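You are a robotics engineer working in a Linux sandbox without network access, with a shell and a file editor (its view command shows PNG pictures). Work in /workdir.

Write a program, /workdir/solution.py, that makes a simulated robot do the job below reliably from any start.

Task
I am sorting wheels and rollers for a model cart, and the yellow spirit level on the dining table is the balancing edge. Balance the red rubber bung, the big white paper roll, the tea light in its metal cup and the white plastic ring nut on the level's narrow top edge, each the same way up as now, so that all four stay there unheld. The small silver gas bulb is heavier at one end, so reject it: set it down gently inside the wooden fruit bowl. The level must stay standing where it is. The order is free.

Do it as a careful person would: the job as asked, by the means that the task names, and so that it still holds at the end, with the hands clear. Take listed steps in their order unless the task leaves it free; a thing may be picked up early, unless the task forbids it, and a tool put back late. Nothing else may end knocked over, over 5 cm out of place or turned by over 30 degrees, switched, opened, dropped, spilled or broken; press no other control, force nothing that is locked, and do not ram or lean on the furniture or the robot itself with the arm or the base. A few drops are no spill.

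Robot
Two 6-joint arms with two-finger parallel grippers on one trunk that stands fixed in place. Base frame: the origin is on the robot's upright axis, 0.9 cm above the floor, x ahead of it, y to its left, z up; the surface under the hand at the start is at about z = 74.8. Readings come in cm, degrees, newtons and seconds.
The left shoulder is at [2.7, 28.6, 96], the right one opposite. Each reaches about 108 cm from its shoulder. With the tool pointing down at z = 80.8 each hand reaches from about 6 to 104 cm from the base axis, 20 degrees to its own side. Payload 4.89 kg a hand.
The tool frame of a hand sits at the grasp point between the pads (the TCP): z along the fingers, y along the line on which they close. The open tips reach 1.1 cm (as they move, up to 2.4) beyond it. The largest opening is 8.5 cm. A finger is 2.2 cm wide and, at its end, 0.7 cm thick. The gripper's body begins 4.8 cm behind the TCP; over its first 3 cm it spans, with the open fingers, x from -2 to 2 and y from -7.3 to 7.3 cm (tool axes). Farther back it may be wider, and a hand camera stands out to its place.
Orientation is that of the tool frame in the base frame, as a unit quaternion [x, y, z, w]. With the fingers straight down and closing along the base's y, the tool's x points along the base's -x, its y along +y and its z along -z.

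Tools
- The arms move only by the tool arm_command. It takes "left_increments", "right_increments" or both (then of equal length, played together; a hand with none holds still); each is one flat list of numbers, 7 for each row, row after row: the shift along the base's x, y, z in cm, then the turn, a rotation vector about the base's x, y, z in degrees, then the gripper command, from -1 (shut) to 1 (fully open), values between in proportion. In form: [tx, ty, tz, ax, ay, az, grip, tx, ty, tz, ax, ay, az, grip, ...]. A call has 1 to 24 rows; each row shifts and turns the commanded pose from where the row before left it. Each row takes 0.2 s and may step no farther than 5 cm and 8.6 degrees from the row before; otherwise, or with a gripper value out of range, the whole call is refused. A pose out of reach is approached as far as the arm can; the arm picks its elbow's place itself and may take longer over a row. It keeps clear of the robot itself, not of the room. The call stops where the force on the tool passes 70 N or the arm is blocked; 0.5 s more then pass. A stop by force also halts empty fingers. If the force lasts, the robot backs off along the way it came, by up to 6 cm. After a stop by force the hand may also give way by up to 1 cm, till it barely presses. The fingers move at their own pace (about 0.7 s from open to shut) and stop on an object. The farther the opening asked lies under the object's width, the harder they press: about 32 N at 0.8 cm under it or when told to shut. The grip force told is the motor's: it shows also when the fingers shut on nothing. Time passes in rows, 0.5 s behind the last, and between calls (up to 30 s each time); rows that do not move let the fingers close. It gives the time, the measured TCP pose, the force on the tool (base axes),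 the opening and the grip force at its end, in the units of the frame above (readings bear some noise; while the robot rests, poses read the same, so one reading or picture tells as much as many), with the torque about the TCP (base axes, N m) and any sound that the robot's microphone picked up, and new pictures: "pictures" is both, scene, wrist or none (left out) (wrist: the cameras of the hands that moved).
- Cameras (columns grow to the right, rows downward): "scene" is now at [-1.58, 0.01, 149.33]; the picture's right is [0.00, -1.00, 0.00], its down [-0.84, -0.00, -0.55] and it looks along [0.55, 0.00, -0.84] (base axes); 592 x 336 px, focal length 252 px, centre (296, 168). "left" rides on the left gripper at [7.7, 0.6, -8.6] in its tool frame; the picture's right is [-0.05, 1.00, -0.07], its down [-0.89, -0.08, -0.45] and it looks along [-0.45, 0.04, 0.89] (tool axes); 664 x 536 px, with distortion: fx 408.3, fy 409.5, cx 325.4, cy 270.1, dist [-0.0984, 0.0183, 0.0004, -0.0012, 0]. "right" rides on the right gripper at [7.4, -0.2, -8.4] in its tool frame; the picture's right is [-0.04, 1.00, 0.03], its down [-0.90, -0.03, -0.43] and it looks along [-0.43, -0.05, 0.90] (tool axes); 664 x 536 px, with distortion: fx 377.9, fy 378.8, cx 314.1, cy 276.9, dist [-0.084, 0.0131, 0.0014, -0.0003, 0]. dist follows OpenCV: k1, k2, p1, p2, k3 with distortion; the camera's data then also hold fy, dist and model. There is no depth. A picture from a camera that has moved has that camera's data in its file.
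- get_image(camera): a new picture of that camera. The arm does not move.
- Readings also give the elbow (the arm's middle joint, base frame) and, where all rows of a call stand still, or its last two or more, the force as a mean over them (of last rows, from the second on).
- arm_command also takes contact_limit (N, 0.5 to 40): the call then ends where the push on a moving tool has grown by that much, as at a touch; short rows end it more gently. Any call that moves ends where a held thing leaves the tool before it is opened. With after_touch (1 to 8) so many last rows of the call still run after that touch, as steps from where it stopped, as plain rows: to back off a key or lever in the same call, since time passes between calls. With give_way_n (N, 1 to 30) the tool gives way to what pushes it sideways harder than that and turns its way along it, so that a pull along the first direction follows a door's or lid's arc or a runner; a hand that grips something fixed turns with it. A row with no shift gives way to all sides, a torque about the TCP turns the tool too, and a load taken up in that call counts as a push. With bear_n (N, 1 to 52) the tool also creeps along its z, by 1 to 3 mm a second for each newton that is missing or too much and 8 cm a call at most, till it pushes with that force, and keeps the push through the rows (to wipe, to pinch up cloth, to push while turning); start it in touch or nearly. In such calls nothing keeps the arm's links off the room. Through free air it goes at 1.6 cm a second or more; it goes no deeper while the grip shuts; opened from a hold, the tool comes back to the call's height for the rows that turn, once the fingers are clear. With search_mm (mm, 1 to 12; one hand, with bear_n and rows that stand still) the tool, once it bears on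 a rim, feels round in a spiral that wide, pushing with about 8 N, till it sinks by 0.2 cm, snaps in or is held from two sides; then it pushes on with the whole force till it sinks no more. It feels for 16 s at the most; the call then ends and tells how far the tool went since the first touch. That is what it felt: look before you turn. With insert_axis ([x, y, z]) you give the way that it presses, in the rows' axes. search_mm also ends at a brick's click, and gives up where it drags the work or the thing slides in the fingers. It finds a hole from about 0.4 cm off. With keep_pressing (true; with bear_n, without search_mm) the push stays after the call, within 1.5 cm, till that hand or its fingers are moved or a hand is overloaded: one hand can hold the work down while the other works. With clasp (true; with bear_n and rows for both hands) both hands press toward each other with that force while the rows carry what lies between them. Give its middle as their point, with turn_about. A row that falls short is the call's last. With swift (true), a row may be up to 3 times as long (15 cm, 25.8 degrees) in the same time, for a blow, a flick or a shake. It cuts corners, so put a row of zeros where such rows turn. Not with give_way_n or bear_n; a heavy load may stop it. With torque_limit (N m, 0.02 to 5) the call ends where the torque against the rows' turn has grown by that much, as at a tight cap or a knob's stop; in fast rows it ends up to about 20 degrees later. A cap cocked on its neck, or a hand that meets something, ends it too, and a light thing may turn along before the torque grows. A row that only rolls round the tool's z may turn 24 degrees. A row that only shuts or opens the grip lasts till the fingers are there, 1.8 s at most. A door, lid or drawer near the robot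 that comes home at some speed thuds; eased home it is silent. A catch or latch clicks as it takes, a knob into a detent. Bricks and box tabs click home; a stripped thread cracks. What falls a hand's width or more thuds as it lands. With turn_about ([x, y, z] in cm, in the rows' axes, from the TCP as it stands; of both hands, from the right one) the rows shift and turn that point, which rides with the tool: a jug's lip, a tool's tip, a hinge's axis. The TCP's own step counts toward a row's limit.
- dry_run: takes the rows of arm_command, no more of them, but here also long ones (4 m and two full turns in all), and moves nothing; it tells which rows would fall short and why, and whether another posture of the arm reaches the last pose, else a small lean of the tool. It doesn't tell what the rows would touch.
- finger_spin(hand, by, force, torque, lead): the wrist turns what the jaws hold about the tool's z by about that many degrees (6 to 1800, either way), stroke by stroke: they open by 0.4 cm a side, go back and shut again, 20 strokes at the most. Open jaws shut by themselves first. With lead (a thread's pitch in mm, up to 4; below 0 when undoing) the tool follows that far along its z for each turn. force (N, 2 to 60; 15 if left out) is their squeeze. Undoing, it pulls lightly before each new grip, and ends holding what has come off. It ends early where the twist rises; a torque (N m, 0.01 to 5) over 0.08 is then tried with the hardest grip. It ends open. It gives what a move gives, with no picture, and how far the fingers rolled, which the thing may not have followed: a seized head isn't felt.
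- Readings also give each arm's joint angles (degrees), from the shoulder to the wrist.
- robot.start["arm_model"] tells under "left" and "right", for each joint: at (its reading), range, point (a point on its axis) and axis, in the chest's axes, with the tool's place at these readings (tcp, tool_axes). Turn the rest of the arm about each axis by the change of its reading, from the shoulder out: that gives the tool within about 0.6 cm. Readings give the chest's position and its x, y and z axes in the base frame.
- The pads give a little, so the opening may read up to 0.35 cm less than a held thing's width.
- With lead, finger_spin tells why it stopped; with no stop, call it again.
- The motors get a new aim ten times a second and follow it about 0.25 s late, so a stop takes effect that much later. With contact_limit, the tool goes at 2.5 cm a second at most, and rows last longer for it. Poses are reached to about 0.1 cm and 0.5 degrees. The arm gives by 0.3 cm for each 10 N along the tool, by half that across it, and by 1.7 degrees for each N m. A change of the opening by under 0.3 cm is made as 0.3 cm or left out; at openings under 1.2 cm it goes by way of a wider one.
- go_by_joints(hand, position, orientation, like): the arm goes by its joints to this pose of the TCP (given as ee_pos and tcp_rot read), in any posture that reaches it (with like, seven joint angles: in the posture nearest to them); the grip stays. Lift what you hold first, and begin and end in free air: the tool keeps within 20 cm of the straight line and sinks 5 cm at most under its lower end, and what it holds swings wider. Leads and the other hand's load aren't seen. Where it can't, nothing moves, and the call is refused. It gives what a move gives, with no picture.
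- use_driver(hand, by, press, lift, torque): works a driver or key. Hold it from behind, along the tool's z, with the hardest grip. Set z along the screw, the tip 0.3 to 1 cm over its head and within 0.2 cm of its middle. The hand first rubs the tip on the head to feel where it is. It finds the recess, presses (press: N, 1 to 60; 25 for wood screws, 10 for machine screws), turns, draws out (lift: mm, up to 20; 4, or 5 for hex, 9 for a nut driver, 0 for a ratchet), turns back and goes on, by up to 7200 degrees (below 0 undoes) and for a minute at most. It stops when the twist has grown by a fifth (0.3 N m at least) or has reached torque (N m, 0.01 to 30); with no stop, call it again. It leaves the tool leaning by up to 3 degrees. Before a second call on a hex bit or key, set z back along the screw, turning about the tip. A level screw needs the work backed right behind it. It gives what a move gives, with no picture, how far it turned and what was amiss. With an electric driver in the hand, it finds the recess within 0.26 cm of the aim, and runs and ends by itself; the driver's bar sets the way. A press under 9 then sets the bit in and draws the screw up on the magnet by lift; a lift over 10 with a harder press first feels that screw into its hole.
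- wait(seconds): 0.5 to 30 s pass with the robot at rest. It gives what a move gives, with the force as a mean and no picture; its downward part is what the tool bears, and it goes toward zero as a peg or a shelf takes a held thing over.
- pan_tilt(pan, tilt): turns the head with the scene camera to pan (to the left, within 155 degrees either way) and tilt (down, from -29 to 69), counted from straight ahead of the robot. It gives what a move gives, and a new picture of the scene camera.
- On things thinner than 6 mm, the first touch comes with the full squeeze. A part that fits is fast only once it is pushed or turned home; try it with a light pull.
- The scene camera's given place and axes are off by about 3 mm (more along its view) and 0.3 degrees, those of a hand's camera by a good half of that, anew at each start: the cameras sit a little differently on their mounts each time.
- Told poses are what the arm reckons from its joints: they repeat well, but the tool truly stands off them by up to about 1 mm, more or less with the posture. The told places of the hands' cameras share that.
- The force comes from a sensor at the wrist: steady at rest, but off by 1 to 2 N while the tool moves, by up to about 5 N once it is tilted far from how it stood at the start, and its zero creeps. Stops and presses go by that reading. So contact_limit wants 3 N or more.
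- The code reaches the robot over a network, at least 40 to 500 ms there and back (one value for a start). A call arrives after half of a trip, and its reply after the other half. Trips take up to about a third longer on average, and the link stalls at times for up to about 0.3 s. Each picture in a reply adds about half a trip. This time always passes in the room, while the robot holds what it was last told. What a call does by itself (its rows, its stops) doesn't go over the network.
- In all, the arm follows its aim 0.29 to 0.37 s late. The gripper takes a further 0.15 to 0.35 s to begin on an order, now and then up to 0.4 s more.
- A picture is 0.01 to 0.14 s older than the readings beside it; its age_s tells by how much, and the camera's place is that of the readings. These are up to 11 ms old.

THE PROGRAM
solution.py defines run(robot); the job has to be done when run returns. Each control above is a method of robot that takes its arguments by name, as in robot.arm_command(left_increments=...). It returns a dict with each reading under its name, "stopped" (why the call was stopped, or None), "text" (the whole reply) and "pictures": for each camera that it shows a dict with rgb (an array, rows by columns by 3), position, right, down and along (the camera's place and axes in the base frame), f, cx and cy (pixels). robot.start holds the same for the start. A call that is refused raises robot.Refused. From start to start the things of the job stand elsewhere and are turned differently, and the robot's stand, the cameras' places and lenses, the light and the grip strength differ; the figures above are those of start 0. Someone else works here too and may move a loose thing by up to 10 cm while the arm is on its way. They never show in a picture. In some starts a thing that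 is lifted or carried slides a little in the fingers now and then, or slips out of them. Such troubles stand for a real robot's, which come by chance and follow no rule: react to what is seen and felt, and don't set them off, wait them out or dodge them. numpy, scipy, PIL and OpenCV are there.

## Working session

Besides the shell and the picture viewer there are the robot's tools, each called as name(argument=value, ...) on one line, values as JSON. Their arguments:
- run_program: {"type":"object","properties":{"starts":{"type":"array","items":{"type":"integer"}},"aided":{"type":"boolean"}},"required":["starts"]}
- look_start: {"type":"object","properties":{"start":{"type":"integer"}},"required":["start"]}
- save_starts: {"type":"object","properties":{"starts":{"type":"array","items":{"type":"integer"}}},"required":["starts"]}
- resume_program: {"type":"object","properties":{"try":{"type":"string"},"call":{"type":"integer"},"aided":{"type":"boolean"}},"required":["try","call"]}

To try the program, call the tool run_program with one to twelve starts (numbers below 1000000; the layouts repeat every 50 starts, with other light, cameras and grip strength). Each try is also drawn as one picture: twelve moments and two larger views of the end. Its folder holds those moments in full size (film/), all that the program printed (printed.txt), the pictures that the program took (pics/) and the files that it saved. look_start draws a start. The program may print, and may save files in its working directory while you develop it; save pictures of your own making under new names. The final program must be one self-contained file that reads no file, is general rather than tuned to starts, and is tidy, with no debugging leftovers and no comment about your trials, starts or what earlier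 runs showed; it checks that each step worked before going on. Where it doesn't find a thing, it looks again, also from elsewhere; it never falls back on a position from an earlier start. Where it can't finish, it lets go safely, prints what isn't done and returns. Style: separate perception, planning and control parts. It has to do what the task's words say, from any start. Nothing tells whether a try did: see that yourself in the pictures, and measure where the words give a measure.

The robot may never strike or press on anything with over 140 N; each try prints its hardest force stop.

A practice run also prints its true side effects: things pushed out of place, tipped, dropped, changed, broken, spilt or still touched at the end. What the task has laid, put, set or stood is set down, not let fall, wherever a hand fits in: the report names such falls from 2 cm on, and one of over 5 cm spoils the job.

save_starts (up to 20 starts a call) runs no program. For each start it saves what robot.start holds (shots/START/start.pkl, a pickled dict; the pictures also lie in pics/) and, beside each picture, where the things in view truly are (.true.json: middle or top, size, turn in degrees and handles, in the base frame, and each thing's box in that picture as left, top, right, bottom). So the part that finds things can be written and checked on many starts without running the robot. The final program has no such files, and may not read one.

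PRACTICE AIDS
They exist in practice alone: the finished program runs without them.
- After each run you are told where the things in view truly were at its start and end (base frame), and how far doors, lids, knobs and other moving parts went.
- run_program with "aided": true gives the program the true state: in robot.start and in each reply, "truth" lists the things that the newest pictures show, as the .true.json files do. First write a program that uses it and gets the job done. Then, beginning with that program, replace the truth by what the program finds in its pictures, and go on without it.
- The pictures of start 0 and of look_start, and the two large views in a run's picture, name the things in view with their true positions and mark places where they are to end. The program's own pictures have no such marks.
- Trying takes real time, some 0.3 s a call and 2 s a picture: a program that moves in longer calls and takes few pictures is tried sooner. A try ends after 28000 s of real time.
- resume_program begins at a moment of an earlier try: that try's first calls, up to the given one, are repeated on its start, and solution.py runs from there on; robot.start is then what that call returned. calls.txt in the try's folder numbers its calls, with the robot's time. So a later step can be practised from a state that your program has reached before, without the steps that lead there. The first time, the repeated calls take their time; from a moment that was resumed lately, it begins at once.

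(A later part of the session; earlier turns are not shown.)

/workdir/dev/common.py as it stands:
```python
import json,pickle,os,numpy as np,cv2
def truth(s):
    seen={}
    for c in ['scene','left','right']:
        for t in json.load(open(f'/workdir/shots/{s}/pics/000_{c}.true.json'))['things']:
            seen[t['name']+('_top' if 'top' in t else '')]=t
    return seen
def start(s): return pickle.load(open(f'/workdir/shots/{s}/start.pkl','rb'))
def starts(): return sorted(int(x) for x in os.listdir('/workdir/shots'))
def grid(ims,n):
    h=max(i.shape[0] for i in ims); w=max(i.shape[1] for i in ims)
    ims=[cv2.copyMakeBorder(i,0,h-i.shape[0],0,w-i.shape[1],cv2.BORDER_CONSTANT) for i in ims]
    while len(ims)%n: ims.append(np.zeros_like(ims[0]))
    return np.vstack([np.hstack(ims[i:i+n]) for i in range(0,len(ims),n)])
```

View /tmp/lay.png

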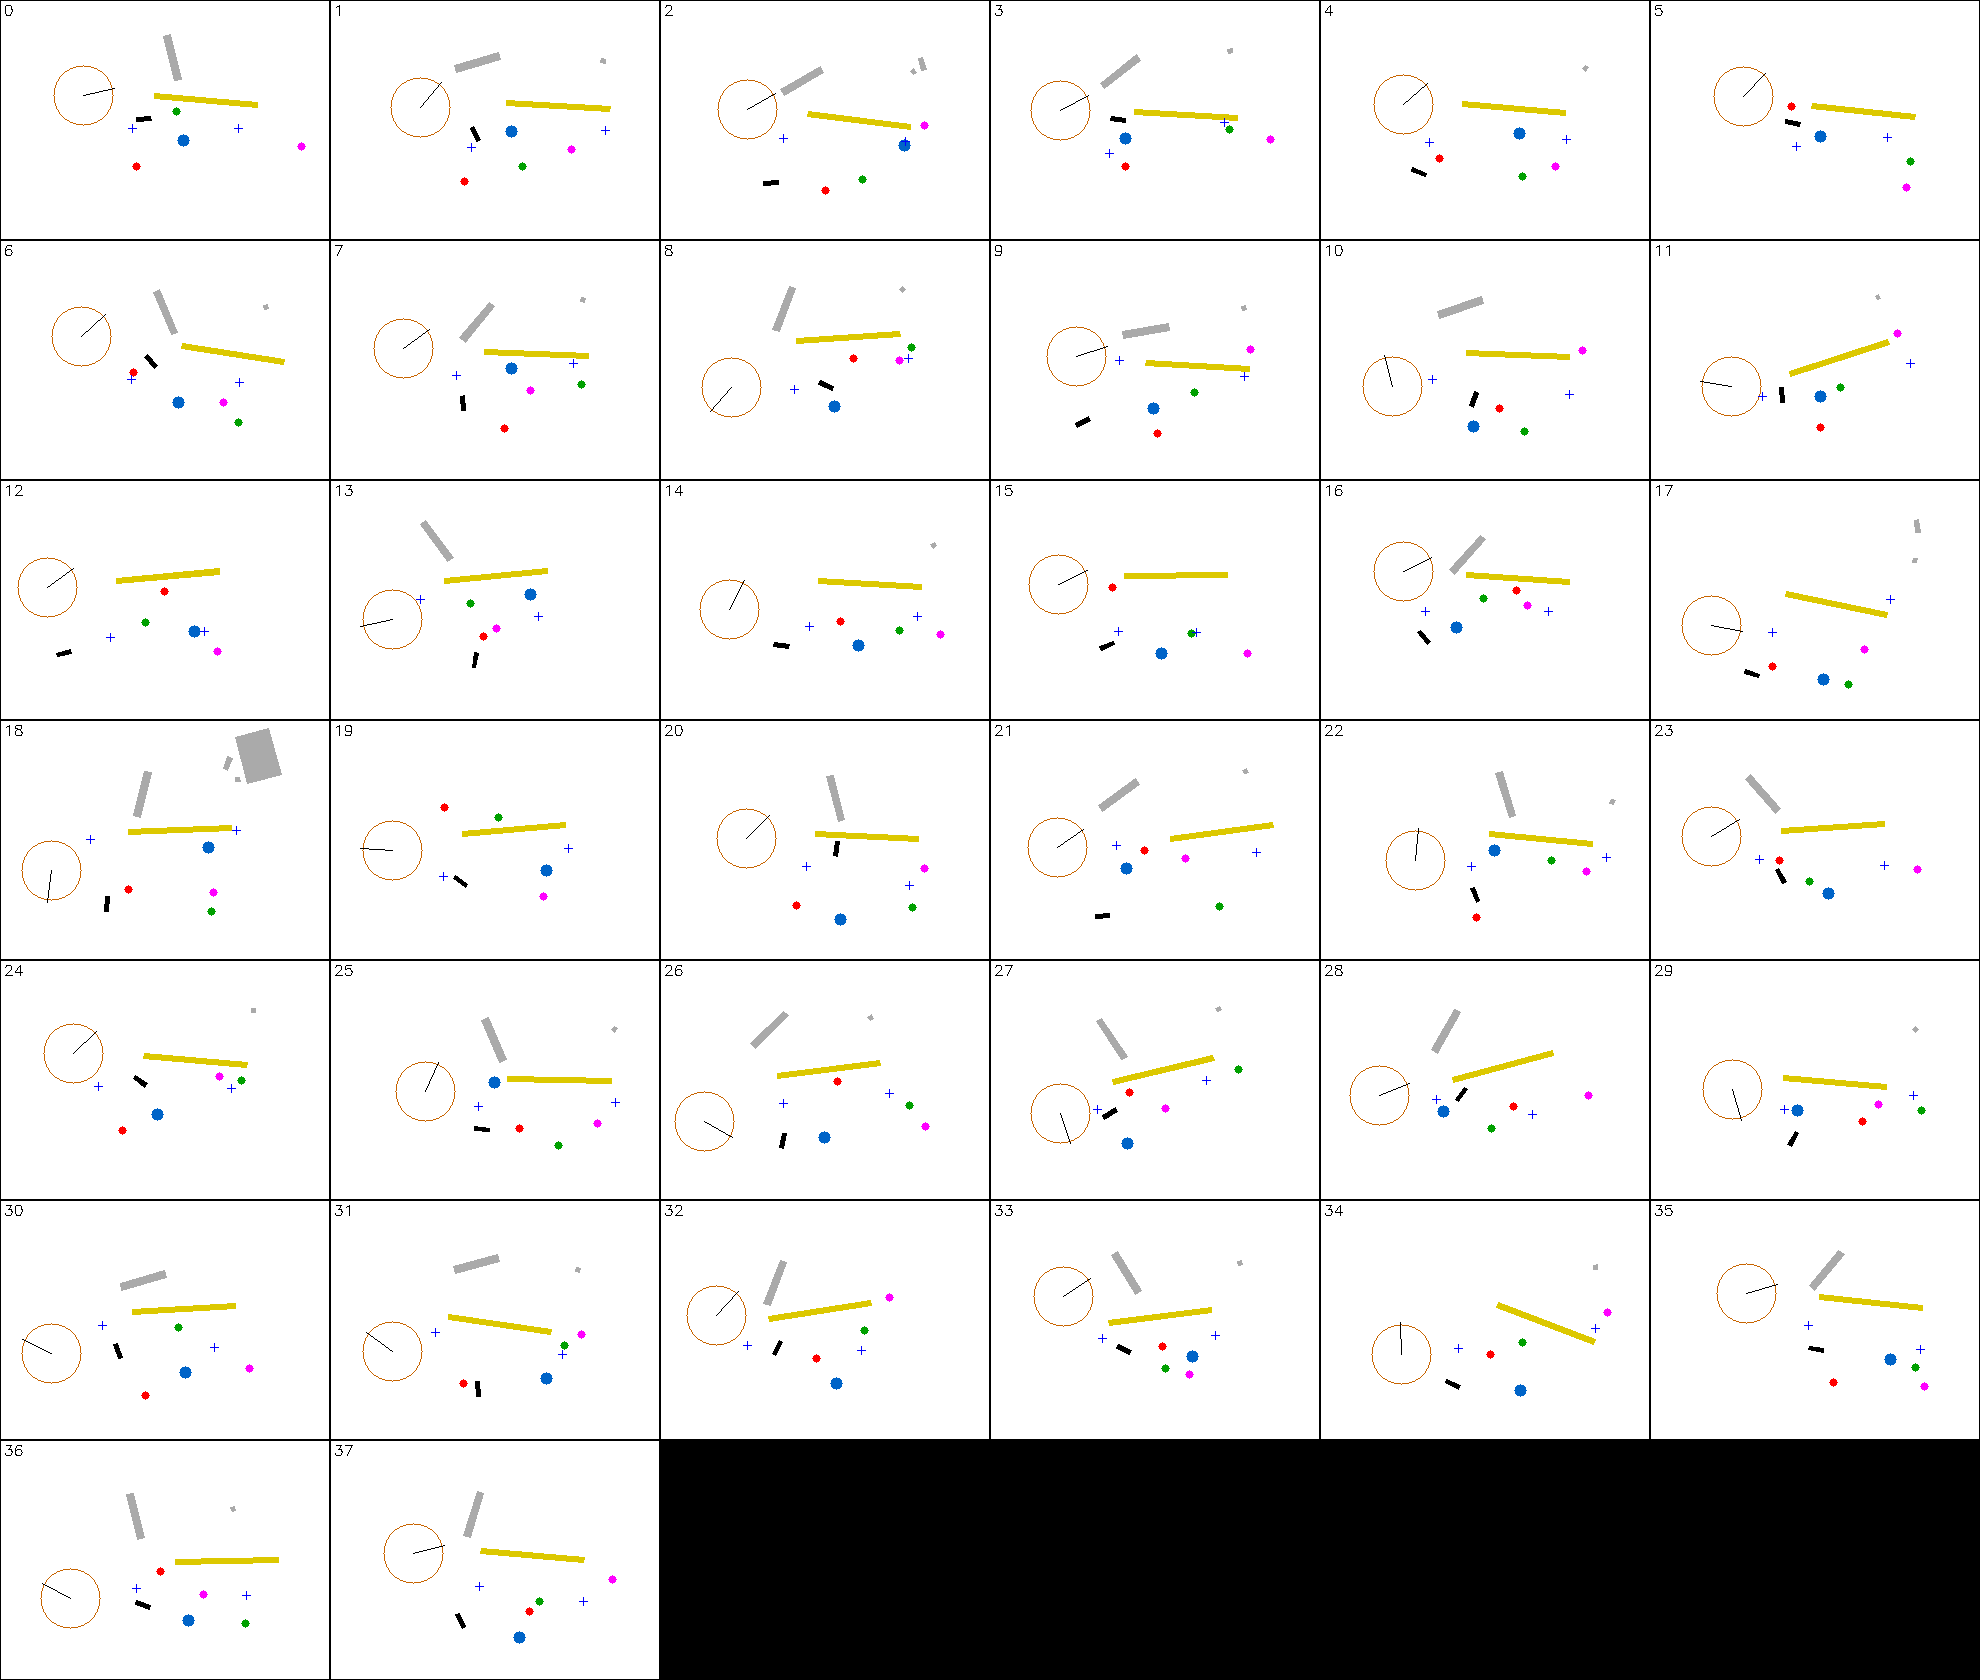

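```bash
cd /workdir; cat > dev/base_explore.py <<'E'
import numpy as np, pickle
from scipy.spatial.transform import Rotation as Rot, Slerp
DOWN=np.diag([-1.,1,-1])
def ori(yaw=0,pitch=0,roll=0):
    return Rot.from_euler('ZYX',[yaw,pitch,roll],degrees=True).as_matrix()@DOWN
class C:
    def __init__(s,robot):
        s.r=robot; s.last=robot.start; s.grip={'left':1.,'right':1.}
    def pose(s,h): return np.array(s.last[h+'_ee_pos']),Rot.from_quat(s.last[h+'_tcp_rot']).as_matrix()
    def move(s,goals,pictures=None,step=4.,**kw):
        d={}
        for h,(p,R) in goals.items():
            p0,R0=s.pose(h); d[h]=(np.array(p)-p0,Rot.from_matrix(R@R0.T).as_rotvec(degrees=True))
        n=int(max(max(np.linalg.norm(a)/step,np.linalg.norm(b)/8) for a,b in d.values()))+1
        k=0
        while k<n:
            m=min(24,n-k);k+=m
            a={h+'_increments':[float(x) for x in list(v[0]/n)+list(v[1]/n)+[s.grip[h]]]*m for h,v in d.items()}
            if k==n and pictures: a['pictures']=pictures
            s.last=s.r.arm_command(**a,**kw)
            if s.last['stopped']: print('STOP',s.last['stopped']); break
        for h,(p,R) in goals.items():
            p0,R0=s.pose(h); print(h,'t',s.last['time_s'],np.round(p,1),'err',np.round(p0-p,2),np.round(Rot.from_matrix(R@R0.T).as_rotvec(degrees=True),2),s.last[h+'_force'],s.last[h+'_joint angles'],s.last[h+'_grip_width'])
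        return s.last
E
cat dev/base_explore.py > solution.py; cat >> solution.py <<'E'
def run(robot):
    c=C(robot)
    T={t['name']+('_top' if 'top' in t else ''):t for t in robot.start['truth']}
    c.move({h:(np.r_[c.pose(h)[0][:2],120],ori()) for h in('left','right')},'both')
    print(c.last['text'])
    robot.get_image(camera='right')
    c.move({'left':([35,45,120],ori()),'right':([35,-45,120],ori())},'both')
    for pan,tilt in [(-70,45),(70,45),(0,5),(0,55)]:
        r=robot.pan_tilt(pan=pan,tilt=tilt)
    print(r['text'])
    b=np.array(T['fruit bowl_top']['top'])
    for d in [(-15,0),(0,-15),(0,15),(10,0)]:
        c.move({'left':([b[0]+d[0],b[1]+d[1],120],ori(0,15))},'wrist')
    c.move({'left':([40,45,120],ori())})
    for n in ['tap back nut','tea light','new tag roll','rubber bung','gas bulb']:
        p=np.array(T[n]['centre']);z=T[n]['foot_top_z'][1]
        c.move({'right':([p[0],p[1],z+15],ori())},'wrist')
        c.move({'right':([p[0],p[1],z+4],ori())},'wrist')
        c.move({'right':([p[0],p[1],z+15],ori())})
    c.move({'right':([50,-40,112],ori())})
    c.move({'left':([55,0,120],ori())})
    c.move({'left':([55,-3,105],ori())})
    c.move({'right':([55,-38,112],ori(90,-60))},'both')
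    c.grip['left']=-0.58
    c.move({'left':([55,-3,105],ori(90))},'scene')
    robot.get_image(camera='right')
    c.grip['left']=1
    c.move({'left':([55,-3,105],ori(-90))},'scene')
    r=robot.get_image(camera='right')
    print(r.keys(),r['text'])
    print(robot.dry_run(left_increments=[60,0,0,0,0,0,1]))
E
```

```text
(no output)
```

run_program(starts=[14], aided=true)

```text
start 14: the program ran to its end; ended at 76 s after 36 calls; force stops 0; side effects: none; picture: runs/003_start14/film.png
truly, at the start (base frame, cm): rubber bung middle [58.0, -6.6, 77.8], turned -117.0 degrees; spirit level middle [74.1, -19.6, 79.0], turned -93.0 degrees; new tag roll middle [47.3, -14.4, 78.7], turned -42.0 degrees; tea light middle [53.7, -32.5, 77.2], turned -120.0 degrees; tap back nut middle [52.1, -50.0, 77.0], turned -31.0 degrees; gas bulb middle [47.4, 18.9, 77.3], turned -8.0 degrees; fruit bowl top [63.1, 41.6, 77.6], turned -28.0 degrees; lip balm middle [91.0, -47.3, 77.9], turned -58.0 degrees
truly, at the end (base frame, cm): rubber bung middle [58.0, -6.6, 77.8], turned -117.0 degrees; spirit level middle [74.1, -19.6, 79.0], turned -93.0 degrees; new tag roll middle [47.3, -14.4, 78.7], turned -42.0 degrees; tea light middle [53.7, -32.5, 77.2], turned -120.0 degrees; tap back nut middle [52.1, -50.0, 77.0], turned -31.0 degrees; gas bulb middle [47.4, 18.9, 77.3], turned -8.0 degrees; fruit bowl top [63.1, 41.6, 77.6], turned -28.0 degrees
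4, 0.0, 0.2] [45.3, 36.8, 0.0, 72.0, 108.4, 90.2, 45.4] 8.52
right t 53.0 [47.4 18.9 82.2] err [-0.03 -0.06 -0.02] [0.   0.23 0.  ] [0.1, 0.3, 0.1] [45.3, 43.0, 0.0, 78.8, 122.0, 90.1, 45.4] 8.52
right t 54.6 [47.4 18.9 93.2] err [0.  0.  0.1] [-0.11  0.34  0.11] [0.6, -0.2, -0.2] [45.4, 36.4, 0.0, 72.5, 109.2, 90.1, 45.4] 8.52
right t 58.7 [ 50 -40 112] err [-0.06 -0.03 -0.04] [-0.23 -0.34  0.  ] [0.7, 0.5, 0.1] [-15.2, -9.7, 0.0, 102.2, 92.2, 89.9, -15.2] 8.52
left t 62.0 [ 55   0 120] err [-0.06  0.01 -0.02] [-0.46 -0.11 -0.23] [-0.1, -0.1, -0.2] [28.8, 20.6, 0.0, 56.9, 77.2, 90.4, 29.0] 8.52
left t 64.6 [ 55  -3 105] err [ 0.08 -0.03  0.  ] [ 0.11 -0.23  0.23] [0.3, 0.1, 0.1] [30.9, 22.9, 0.0, 75.8, 98.6, 89.9, 30.7] 8.52
right t 68.3 [ 55 -38 112] err [ 0.    0.   -0.04] [ 0.13 -0.22  0.06] [1.8, -2.0, 0.9] [-34.0, 5.9, 0.0, 94.7, 56.6, 44.2, -143.2] 8.52
left t 71.9 [ 55  -3 105] err [ 0.01 -0.05  0.  ] [-0.16 -0.16 -0.16] [0.0, -0.5, 0.2] [31.0, 22.9, 0.0, 75.8, 98.5, 90.0, 121.1] 1.72
left t 74.9 [ 55  -3 105] err [ 0.    0.04 -0.02] [  0.2   -0.4  125.53] [0.6, 0.0, 0.3] [30.9, 22.9, 0.0, 75.7, 98.3, 90.0, 175.5] 8.52
dict_keys(['stopped', 'text', 'taken', 'truth', 'pictures']) taken
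{'stopped': None, 'text': 'left hand would fall short: row 1 (row 1: joint 3 at its end (1 is at the shoulder); short by 36.1 cm and 0.0 degrees; no clear posture reaches the last pose from here)', 'left hand would fall short': 'row 1 (row 1: joint 3 at its end (1 is at the shoulder); short by 36.1 cm and 0.0 degrees; no clear posture reaches the last pose from here)', 'truth': [{'name': 'rubber bung', 'centre': [58.0, -6.6, 77.8], 'size': [3.6, 3.6, 2.8], 'yaw': -117.0, 'tilt': 0, 'foot_top_z': [76.4, 79.2]}, {'name': 'spirit level', 'centre': [74.1, -19.6, 79.0], 'size': [45.0, 2.2, 5.2], 'yaw': -93.0, 'tilt': 0, 'foot_top_z': [76.4, 81.6]}, {'name': 'new tag roll', 'centre': [47.3, -14.4, 78.7], 'size': [6.0, 6.0, 4.5], 'yaw': -42.0, 'tilt': 0, 'foot_top_z': [76.4, 80.9]}, {'name': 'tea light', 'centre': [53.7, -32.5, 77.2], 'size': [3.8, 3.8, 1.5], 'yaw': -120.0, 'tilt': 0, 'foot_top_z': [76.4, 77.9]}, {'name': 'tap back nut', 'centre': [52.1, -50.0, 77.0], 'size': [3.8, 3.3, 1.2], 'yaw': -31.0, 'tilt': 0, 'foot_top_z': [76.4, 77.6]}, {'name': 'gas bulb', 'centre': [47.4, 18.9, 77.3], 'size': [1.7, 6.4, 1.8], 'yaw': -8.0, 'tilt': 0, 'foot_top_z': [76.4, 78.2]}, {'name': 'fruit bowl', 'top': [63.1, 41.6, 77.6], 'size': [17.6, 17.6], 'yaw': -28.0}], 'pictures': {}}
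```

```bash
cd /workdir/runs/003_start14; ls . pics film | tr '\n' ' '; head -c 3500 printed.txt; head -8 calls.txt | cut -c1-200
```

```text
.: calls.txt film film.png pics printed.txt solution.py  film: 00_0s.png 01_6s.png 02_8s.png 03_13s.png 04_22s.png 05_28s.png 06_39s.png 07_44s.png 08_59s.png 09_68s.png 10_72s.png 11_76s.png  pics: 000_left.json 000_left.png 000_right.json 000_right.png 000_scene.json 000_scene.png 001_left.json 001_left.png 001_right.json 001_right.png 001_scene.json 001_scene.png 002_right.json 002_right.png 003_left.json 003_left.png 003_right.json 003_right.png 003_scene.json 003_scene.png 004_scene.json 004_scene.png 005_scene.json 005_scene.png 006_scene.json 006_scene.png 007_scene.json 007_scene.png 008_left.json 008_left.png 009_left.json 009_left.png 010_left.json 010_left.png 012_left.json 012_left.png 015_right.json 015_right.png 016_right.json 016_right.png 019_right.json 019_right.png 020_right.json 020_right.png 023_right.json 023_right.png 024_right.json 024_right.png 027_right.json 027_right.png 028_right.json 028_right.png 030_right.json 030_right.png 032_right.json 032_right.png 039_right.json 039_right.png 039_scene.json 039_scene.png 040_scene.json 040_scene.png 041_right.json 041_right.png 042_scene.json 042_scene.png 043_right.json 043_right.png left t 1.8 [ 55.7   6.8 120. ] err [-0.04  0.   -0.06] [0. 0. 0.] [0.0, -0.1, -0.2] [22.6, 14.7, 0.0, 65.0, 79.6, 90.0, 22.6] 8.52
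right t 1.8 [ 60.2 -40.1 120. ] err [0.01 0.05 0.05] [0.11 0.11 0.  ] [0.3, 0.4, 0.0] [-12.2, 5.0, 0.0, 76.3, 81.4, 90.1, -12.2] 8.52
time_s: 1.8
left_ee_pos: [55.63, 6.84, 119.94]
left_tcp_rot: [0.0, 1.0, 0.0, 0.0]
left_force: [0.0, -0.1, -0.2]
left_moment: [0.01, -0.01, 0.0]
left_grip_width: 8.52
left_gripper_force: 0.0
left_joint angles: [22.6, 14.7, 0.0, 65.0, 79.6, 90.0, 22.6]
left_elbow: [15.71, 37.2, 137.11]
right_ee_pos: [60.18, -40.06, 120.05]
right_tcp_rot: [0.0, 1.0, -0.001, 0.001]
right_force: [0.3, 0.4, 0.0]
right_moment: [-0.05, 0.05, -0.03]
right_grip_width: 8.52
right_gripper_force: 0.1
right_joint angles: [-12.2, 5.0, 0.0, 76.3, 81.4, 90.1, -12.2]
right_elbow: [9.79, -42.08, 138.28]
left joints allow a turn about the tool's z of: [190.0, -150.0]
right joints allow a turn about the tool's z of: [180.0, -160.0]
chest position: [0.01, 0.0, 95.99]
chest axes: [[1.0, 0.0, -0.0001], [0.0, 1.0, 0.0], [0.0001, 0.0, 1.0]]
head pan, tilt: [-8.4, 47.9]
left t 5.8 [ 35  45 120] err [-0.06  0.01  0.06] [0.11 0.   0.  ] [0.1, -0.4, 0.0] [-33.5, -30.5, 0.0, 103.2, 72.6, 89.9, -33.5] 8.52
right t 5.8 [ 35 -45 120] err [0.   0.03 0.02] [-0.23 -0.11  0.  ] [0.9, -0.3, 0.1] [-33.3, -30.4, 0.0, 103.2, 72.6, 89.9, -33.3] 8.52
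time_s: 15.2
left_ee_pos: [34.96, 45.02, 120.08]
left_tcp_rot: [0.0, 1.0, 0.0, 0.0]
left_force: [0.2, -0.2, -0.1]
left_moment: [0.05, 0.02, -0.01]
left_grip_width: 8.52
left_gripper_force: 0.1
left_joint angles: [-33.4, -30.5, 0.0, 103.2, 72.6, 90.0, -33.4]
left_elbow: [-11.61, 29.61, 132.6]
right_ee_pos: [35.01, -44.97, 120.01]
right_tcp_rot: [0.0, 1.0, 0.002, -0.002]
right_force: [0.9, -0.4, -0.2]
right_moment: [0.08, 0.1, 0.0]
right_grip_width: 8.52
right_gripper_force: 0.1
right_joint angles: [-33.2, -30.3, 0.0, 103.1, 72.6, 90.0, -33.2]
right_elbow: [-11.6, -29.7, 132.71]
chest position: [-0.0, 0.0, 95.99]
chest axes: [[1.0, 0.0, 0.0], [0.0, 1.0, 0.0], [0.0, 0.0, 1.0]]
head pan, tilt: [-0.1, 55.0]
left t 17.0 [ 48.1  41.6 120. ] err [ 0.08 -0.01  0.03] [ 0.01 -0.06  0.11] [0.0, 1.0, -0.4] [-15.6, -2.1, 0.0, 81.2, 64.5, 94.1, -15.1] 8.52
left t 19.4 [ 63.1  26.6 120. ] err [-0.02 -0.01 -0.12] [-0.23 -0.06  0.03] [0.2, 0.4, -0.1] [1.9, 22.9, 0.0, 51.3, 59.0, 89.7, 1.8] 8.52
left t 21.9 [ 63.1  56.6 120. ] err [-0.06  0.06  0.14] [0.36 0.05 0.07] [0.3, 0.7, -0.4] [-25.0, 22.4, 0.0, 52.0, 60.6, 96.1, -24.3] 8.52
left t 24.9 [ 73.1  41.6 120. ] err [-0.01  0.01  0.03] [-0.24  0.05 -0.08] [0.1, 0.4, 0.1] [-10.1, 39.9, 0.0, 23.8, 49.0, 92.9, -9.7] 8.52
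left t 27.8 [ 40  45 120] err [-0.01  0.04 -0.04] [ 0.34  0.23 -0.11] [0.2, -0.3, -0.1] [-28.5, -23.3, 0.0, 99.9, 76.6, 89.7, -28.4] 8.52
right t 30.5 [ 52.1 -50.   92.6] err [-0.04  0.02 -0.02] [0.11 0.11 0.  ] [-0.2, 0.0, 0.6] [-26.4, 2.8, 0.0, 120.8, 123.7, 90.1, -26.5] 8.52
right t 32.1 [ 52.1 -50.   81.6] err [-0.01 -0.01  0.05] [0. 0. 0.] [0.3, -0.5, 0.4] [-26.5, 15.1, 0.0, 127.6, 142.8, 90.0, -26.5] 8.52
right t 33.7 [ 52.1 -50.   92.6] err [-0.05  0.   -0.05] [0.11 0.23 0.  ] [0.3, -0.4, -0.3] [-26.5, 2.8, 0.0, 120.8, 123.8, 90.0, -26.5] 8.52
right t 35.8 [ 53.7 -32.5  92.9] err [0.03 0.02 0.01] [0. 0. 0.] [0.6, -0.1, -0.1] [-4.7, 5.2, 0.0, 117.6, 122.7, 90.0, -4.7] 8.52
right t 37.4 [ 53.7 -32.5  81.9] err [ 0.02 -0.01  0.01] [-0.11  0.    0.  ] [0.7, -0.3, 0.7] [-4.8, 16.7, 0.0, 124.5, 141.2, 89.9, -4.7] 8.52
right t 39.0 [ 53.7 -32.51 1.8 s arm_command
2 2.4 s get_image
3 5.8 s arm_command
4 8.1 s pan_tilt
5 11.1 s pan_tilt
6 13.2 s pan_tilt
7 15.2 s pan_tilt
8 17.0 s arm_command
```

```bash
cd /workdir/dev; cat >> common.py <<'E'
def pic(path):
    p=json.load(open(path+'.json'))
    for k in('position','right','down','along','dist'):
        if k in p: p[k]=np.array(p[k],float)
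    p['rgb']=cv2.imread(path+'.png')[:,:,::-1].copy(); return p
E
cat > mont.py <<'E'
import sys; from common import *
d=sys.argv[1]; n=int(sys.argv[2]); sc=float(sys.argv[3])
ims=[cv2.resize(cv2.imread(f'{d}/{x}.png'),None,fx=sc,fy=sc,interpolation=cv2.INTER_AREA if sc<1 else cv2.INTER_CUBIC) for x in sys.argv[5:]]
cv2.imwrite(sys.argv[4],grid(ims,n))
E
R=/workdir/runs/003_start14/pics
python3 mont.py $R 3 1 /tmp/a.png 004_scene 005_scene 006_scene 007_scene 039_scene 040_scene
python3 mont.py $R 3 0.9 /tmp/b.png 008_left 009_left 010_left 039_right 041_right 043_right
python3 mont.py $R 3 0.9 /tmp/c.png 016_right 020_right 024_right 028_right 032_right 001_right
```

```text
(no output)
```

View /tmp/a.png

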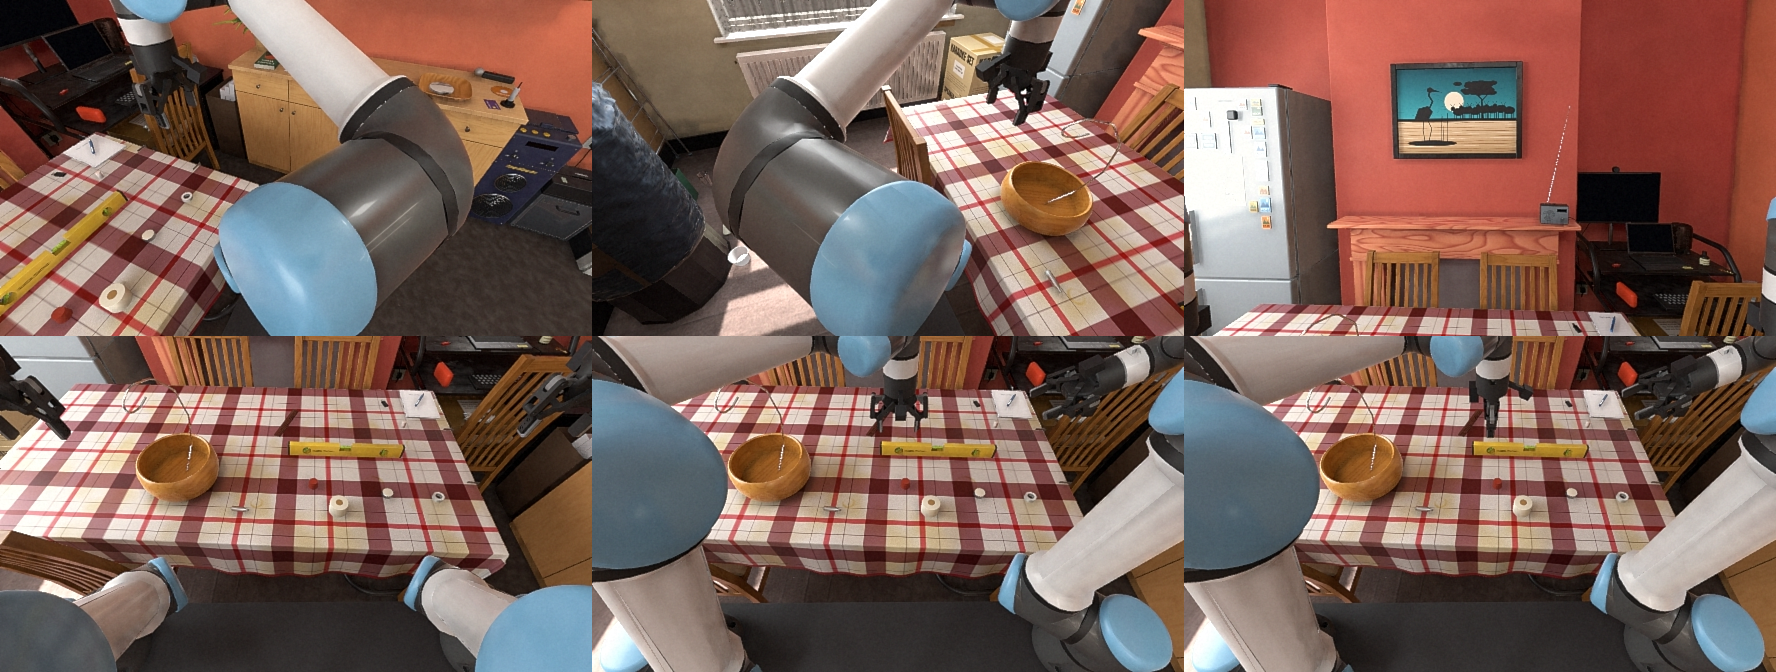

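View /tmp/b.png

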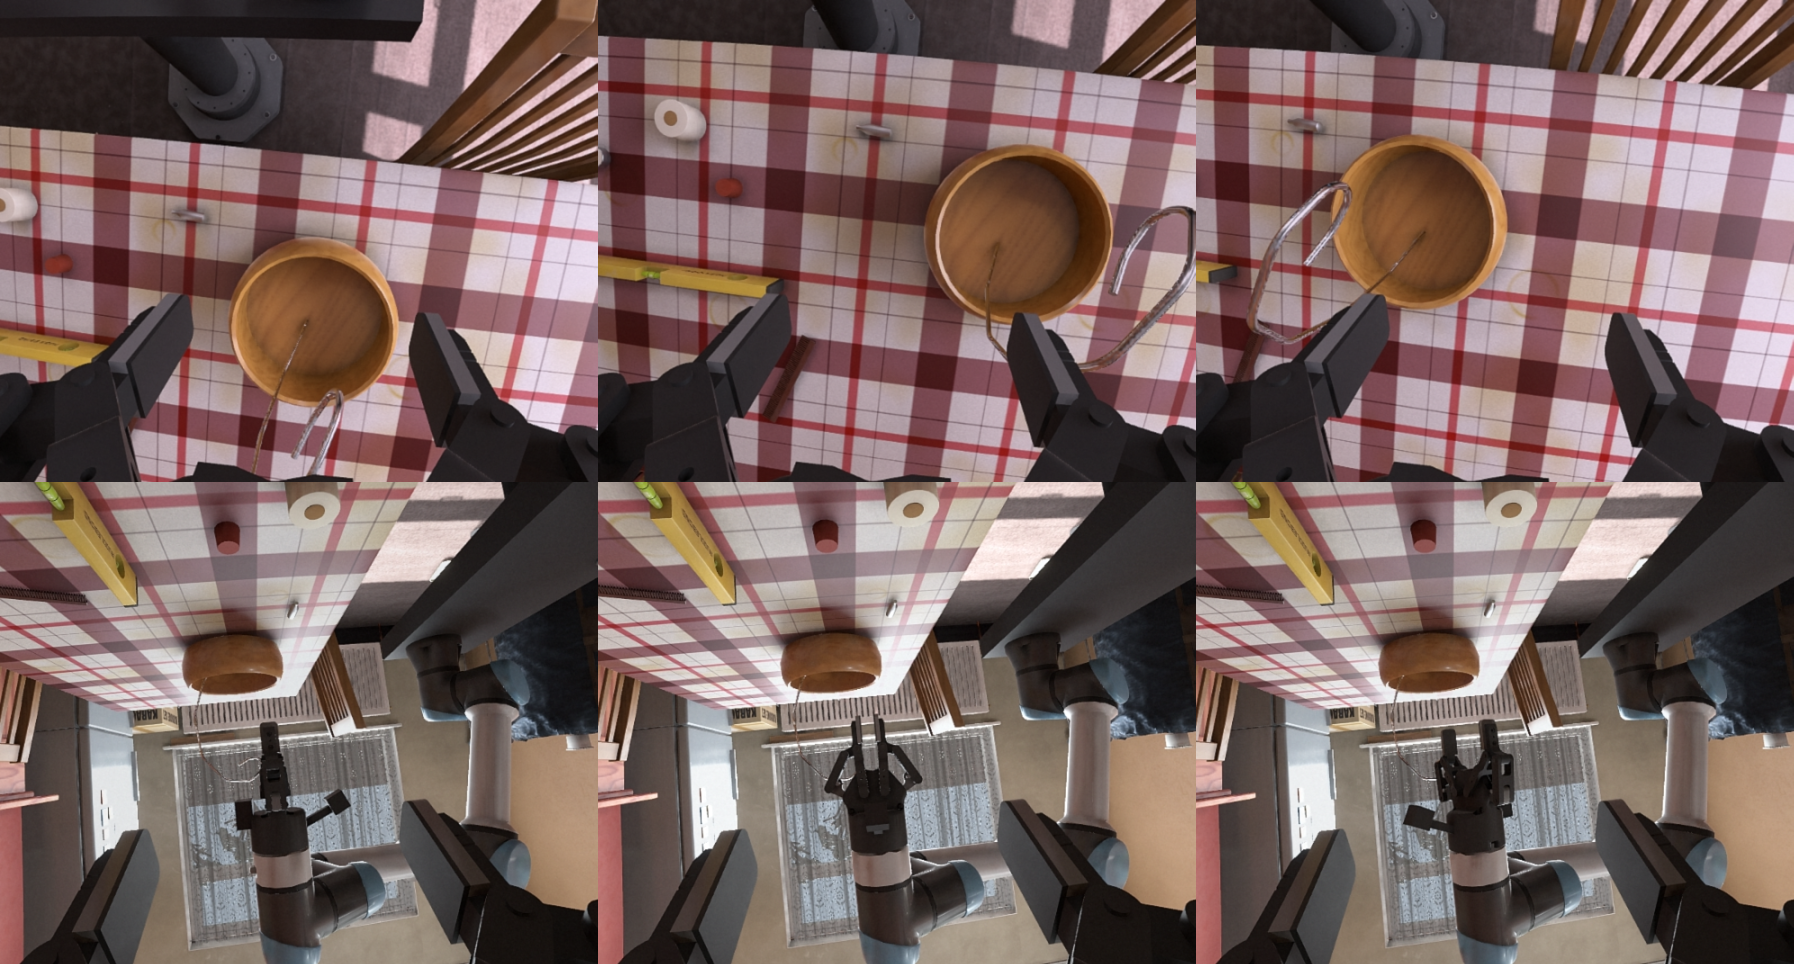

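View /tmp/c.png

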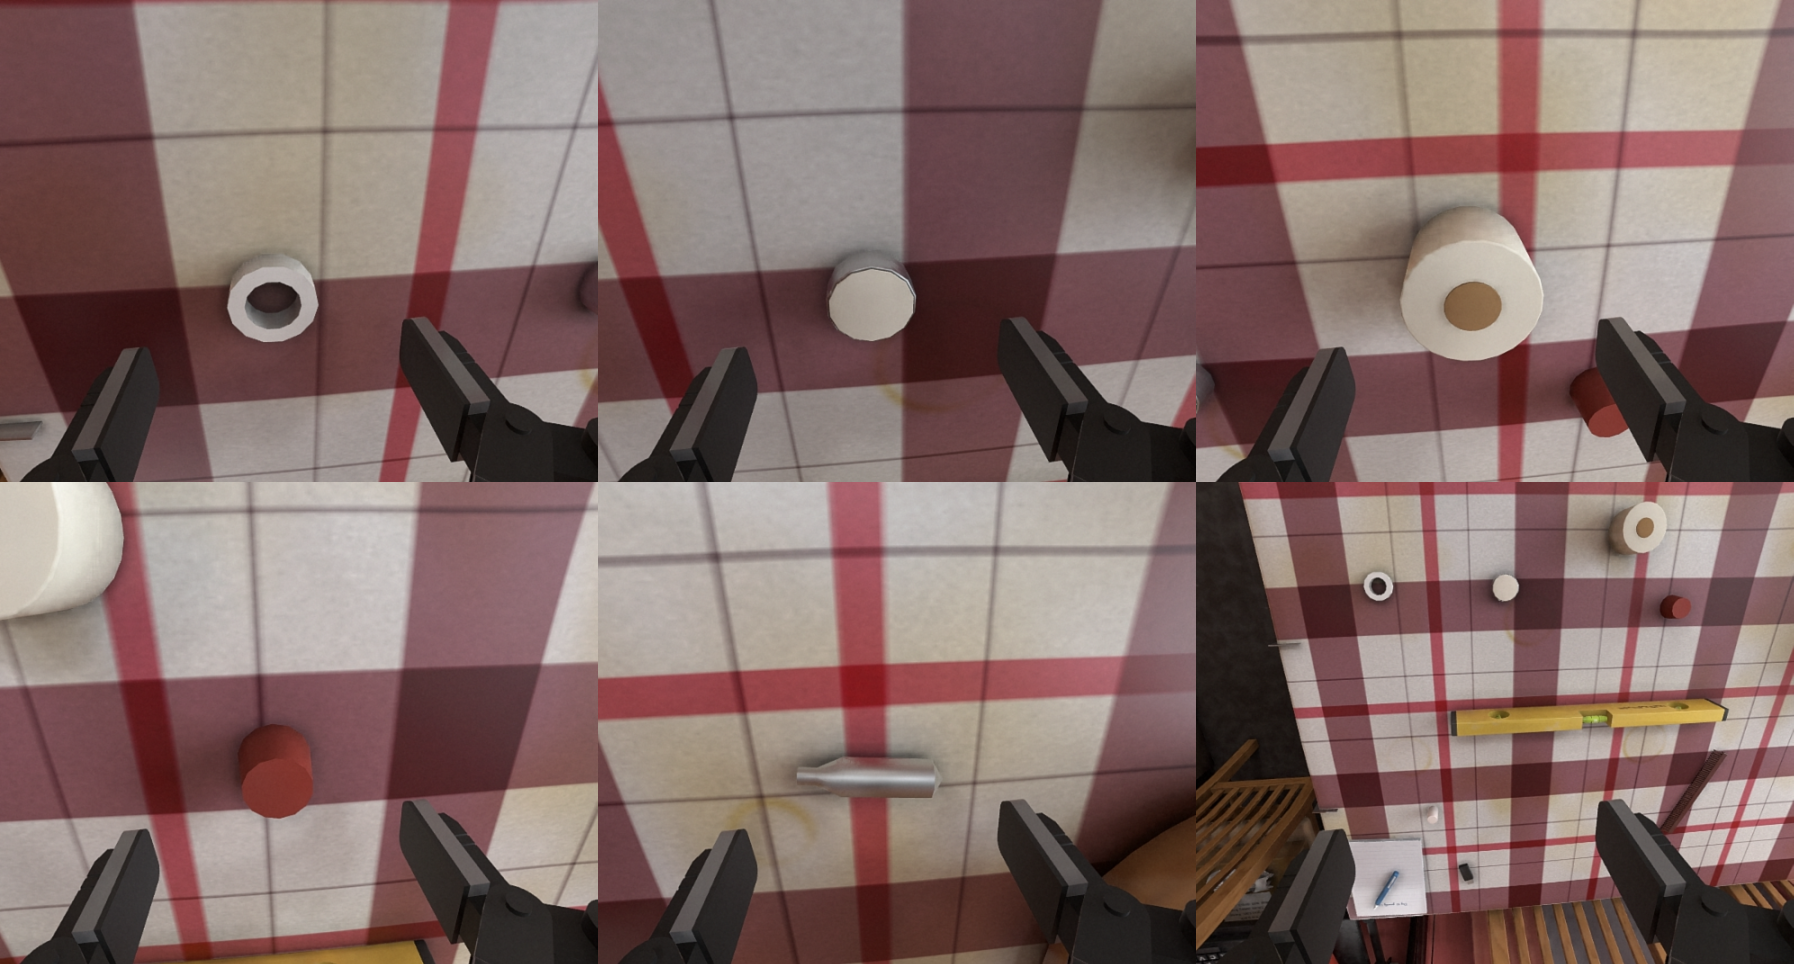

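```bash
cd /workdir/dev; cat >> common.py <<'E'
def project(p,X):
    d=X-p['position']; z=d@p['along']; x=d@p['right']/z; y=d@p['down']/z
    k1,k2,p1,p2,k3=p.get('dist',np.zeros(5)); r2=x*x+y*y; g=1+r2*(k1+r2*(k2+r2*k3))
    xd=x*g+2*p1*x*y+p2*(r2+2*x*x); yd=y*g+p1*(r2+2*y*y)+2*p2*x*y
    return np.stack([p['f']*xd+p['cx'],p.get('fy',p['f'])*yd+p['cy']],-1)
def plane(p,o,u,v,ur,vr,res,gridcm=0):
    a,b=np.meshgrid(np.arange(ur[0],ur[1],res),np.arange(vr[0],vr[1],res))
    X=np.array(o)+a[...,None]*np.array(u)+b[...,None]*np.array(v)
    m=project(p,X).astype(np.float32)
    im=cv2.remap(p['rgb'][:,:,::-1],m[...,0],m[...,1],cv2.INTER_CUBIC)
    if gridcm:
        ov=im.copy()
        for x in np.arange(np.ceil(ur[0]/gridcm)*gridcm,ur[1],gridcm):
            c=int(round((x-ur[0])/res)); cv2.line(ov,(c,0),(c,9999),(255,255,0)); cv2.putText(im,f'{x:g}',(c+1,10),0,.35,(0,255,0));cv2.putText(ov,f'{x:g}',(c+1,10),0,.35,(0,255,0))
        for y in np.arange(np.ceil(vr[0]/gridcm)*gridcm,vr[1],gridcm):
            c=int(round((y-vr[0])/res)); cv2.line(ov,(0,c),(9999,c),(255,255,0)); cv2.putText(im,f'{y:g}',(0,c-1),0,.35,(0,255,0));cv2.putText(ov,f'{y:g}',(0,c-1),0,.35,(0,255,0))
        im=cv2.addWeighted(im,.7,ov,.3,0)
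    return im
E
cat > geo.py <<'E'
from common import *
R='/workdir/runs/003_start14/pics/'
T=truth(14); b=np.array(T['fruit bowl_top']['top']); b[2]=76.4; a=np.radians(-28)
ims=[plane(pic(R+n),b,[np.cos(a),np.sin(a),0],[0,0,-1],(-15,18),(-40,2),.07,5) for n in('009_left','010_left','043_right')]
ims+=[plane(pic(R+n),[55,-3,105],[1,0,0],[0,0,-1],(-19,14),(-37,5),.07,2) for n in('039_right','041_right')]
ims+=[plane(pic(R+'039_scene'),[45,-3,105],[0,-1,0],[0,0,-1],(-25,8),(-37,5),.07,2)]
cv2.imwrite('/tmp/a.png',grid(ims[:3],3)); cv2.imwrite('/tmp/b.png',grid([cv2.convertScaleAbs(i,alpha=1.6) for i in ims[3:5]],2))
ims=[]
for n,f,dz in [('tap back nut','016',0),('tea light','020',0),('new tag roll','024',0),('rubber bung','028',0),('gas bulb','032',-.9)]:
    c=np.array(T[n]['centre']);c[2]=T[n]['foot_top_z'][1]+dz;a=np.radians(T[n]['yaw'])
    ims.append(plane(pic(R+f+'_right'),c,[np.cos(a),np.sin(a),0],[np.sin(a),-np.cos(a),0],(-3.8,3.8),(-3.8,3.8),.02,1))
c=np.array(T['spirit level']['centre']);c[2]=81.6;a=np.radians(-93)
L=plane(pic(R+'001_right'),c,[np.cos(a),np.sin(a),0],[np.sin(a),-np.cos(a),0],(-23.75,23.75),(-4,4),.025,1)
cv2.imwrite('/tmp/c.png',grid([grid(ims,5),L],1))
E
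python3 geo.py
```

```text
(no output)
```

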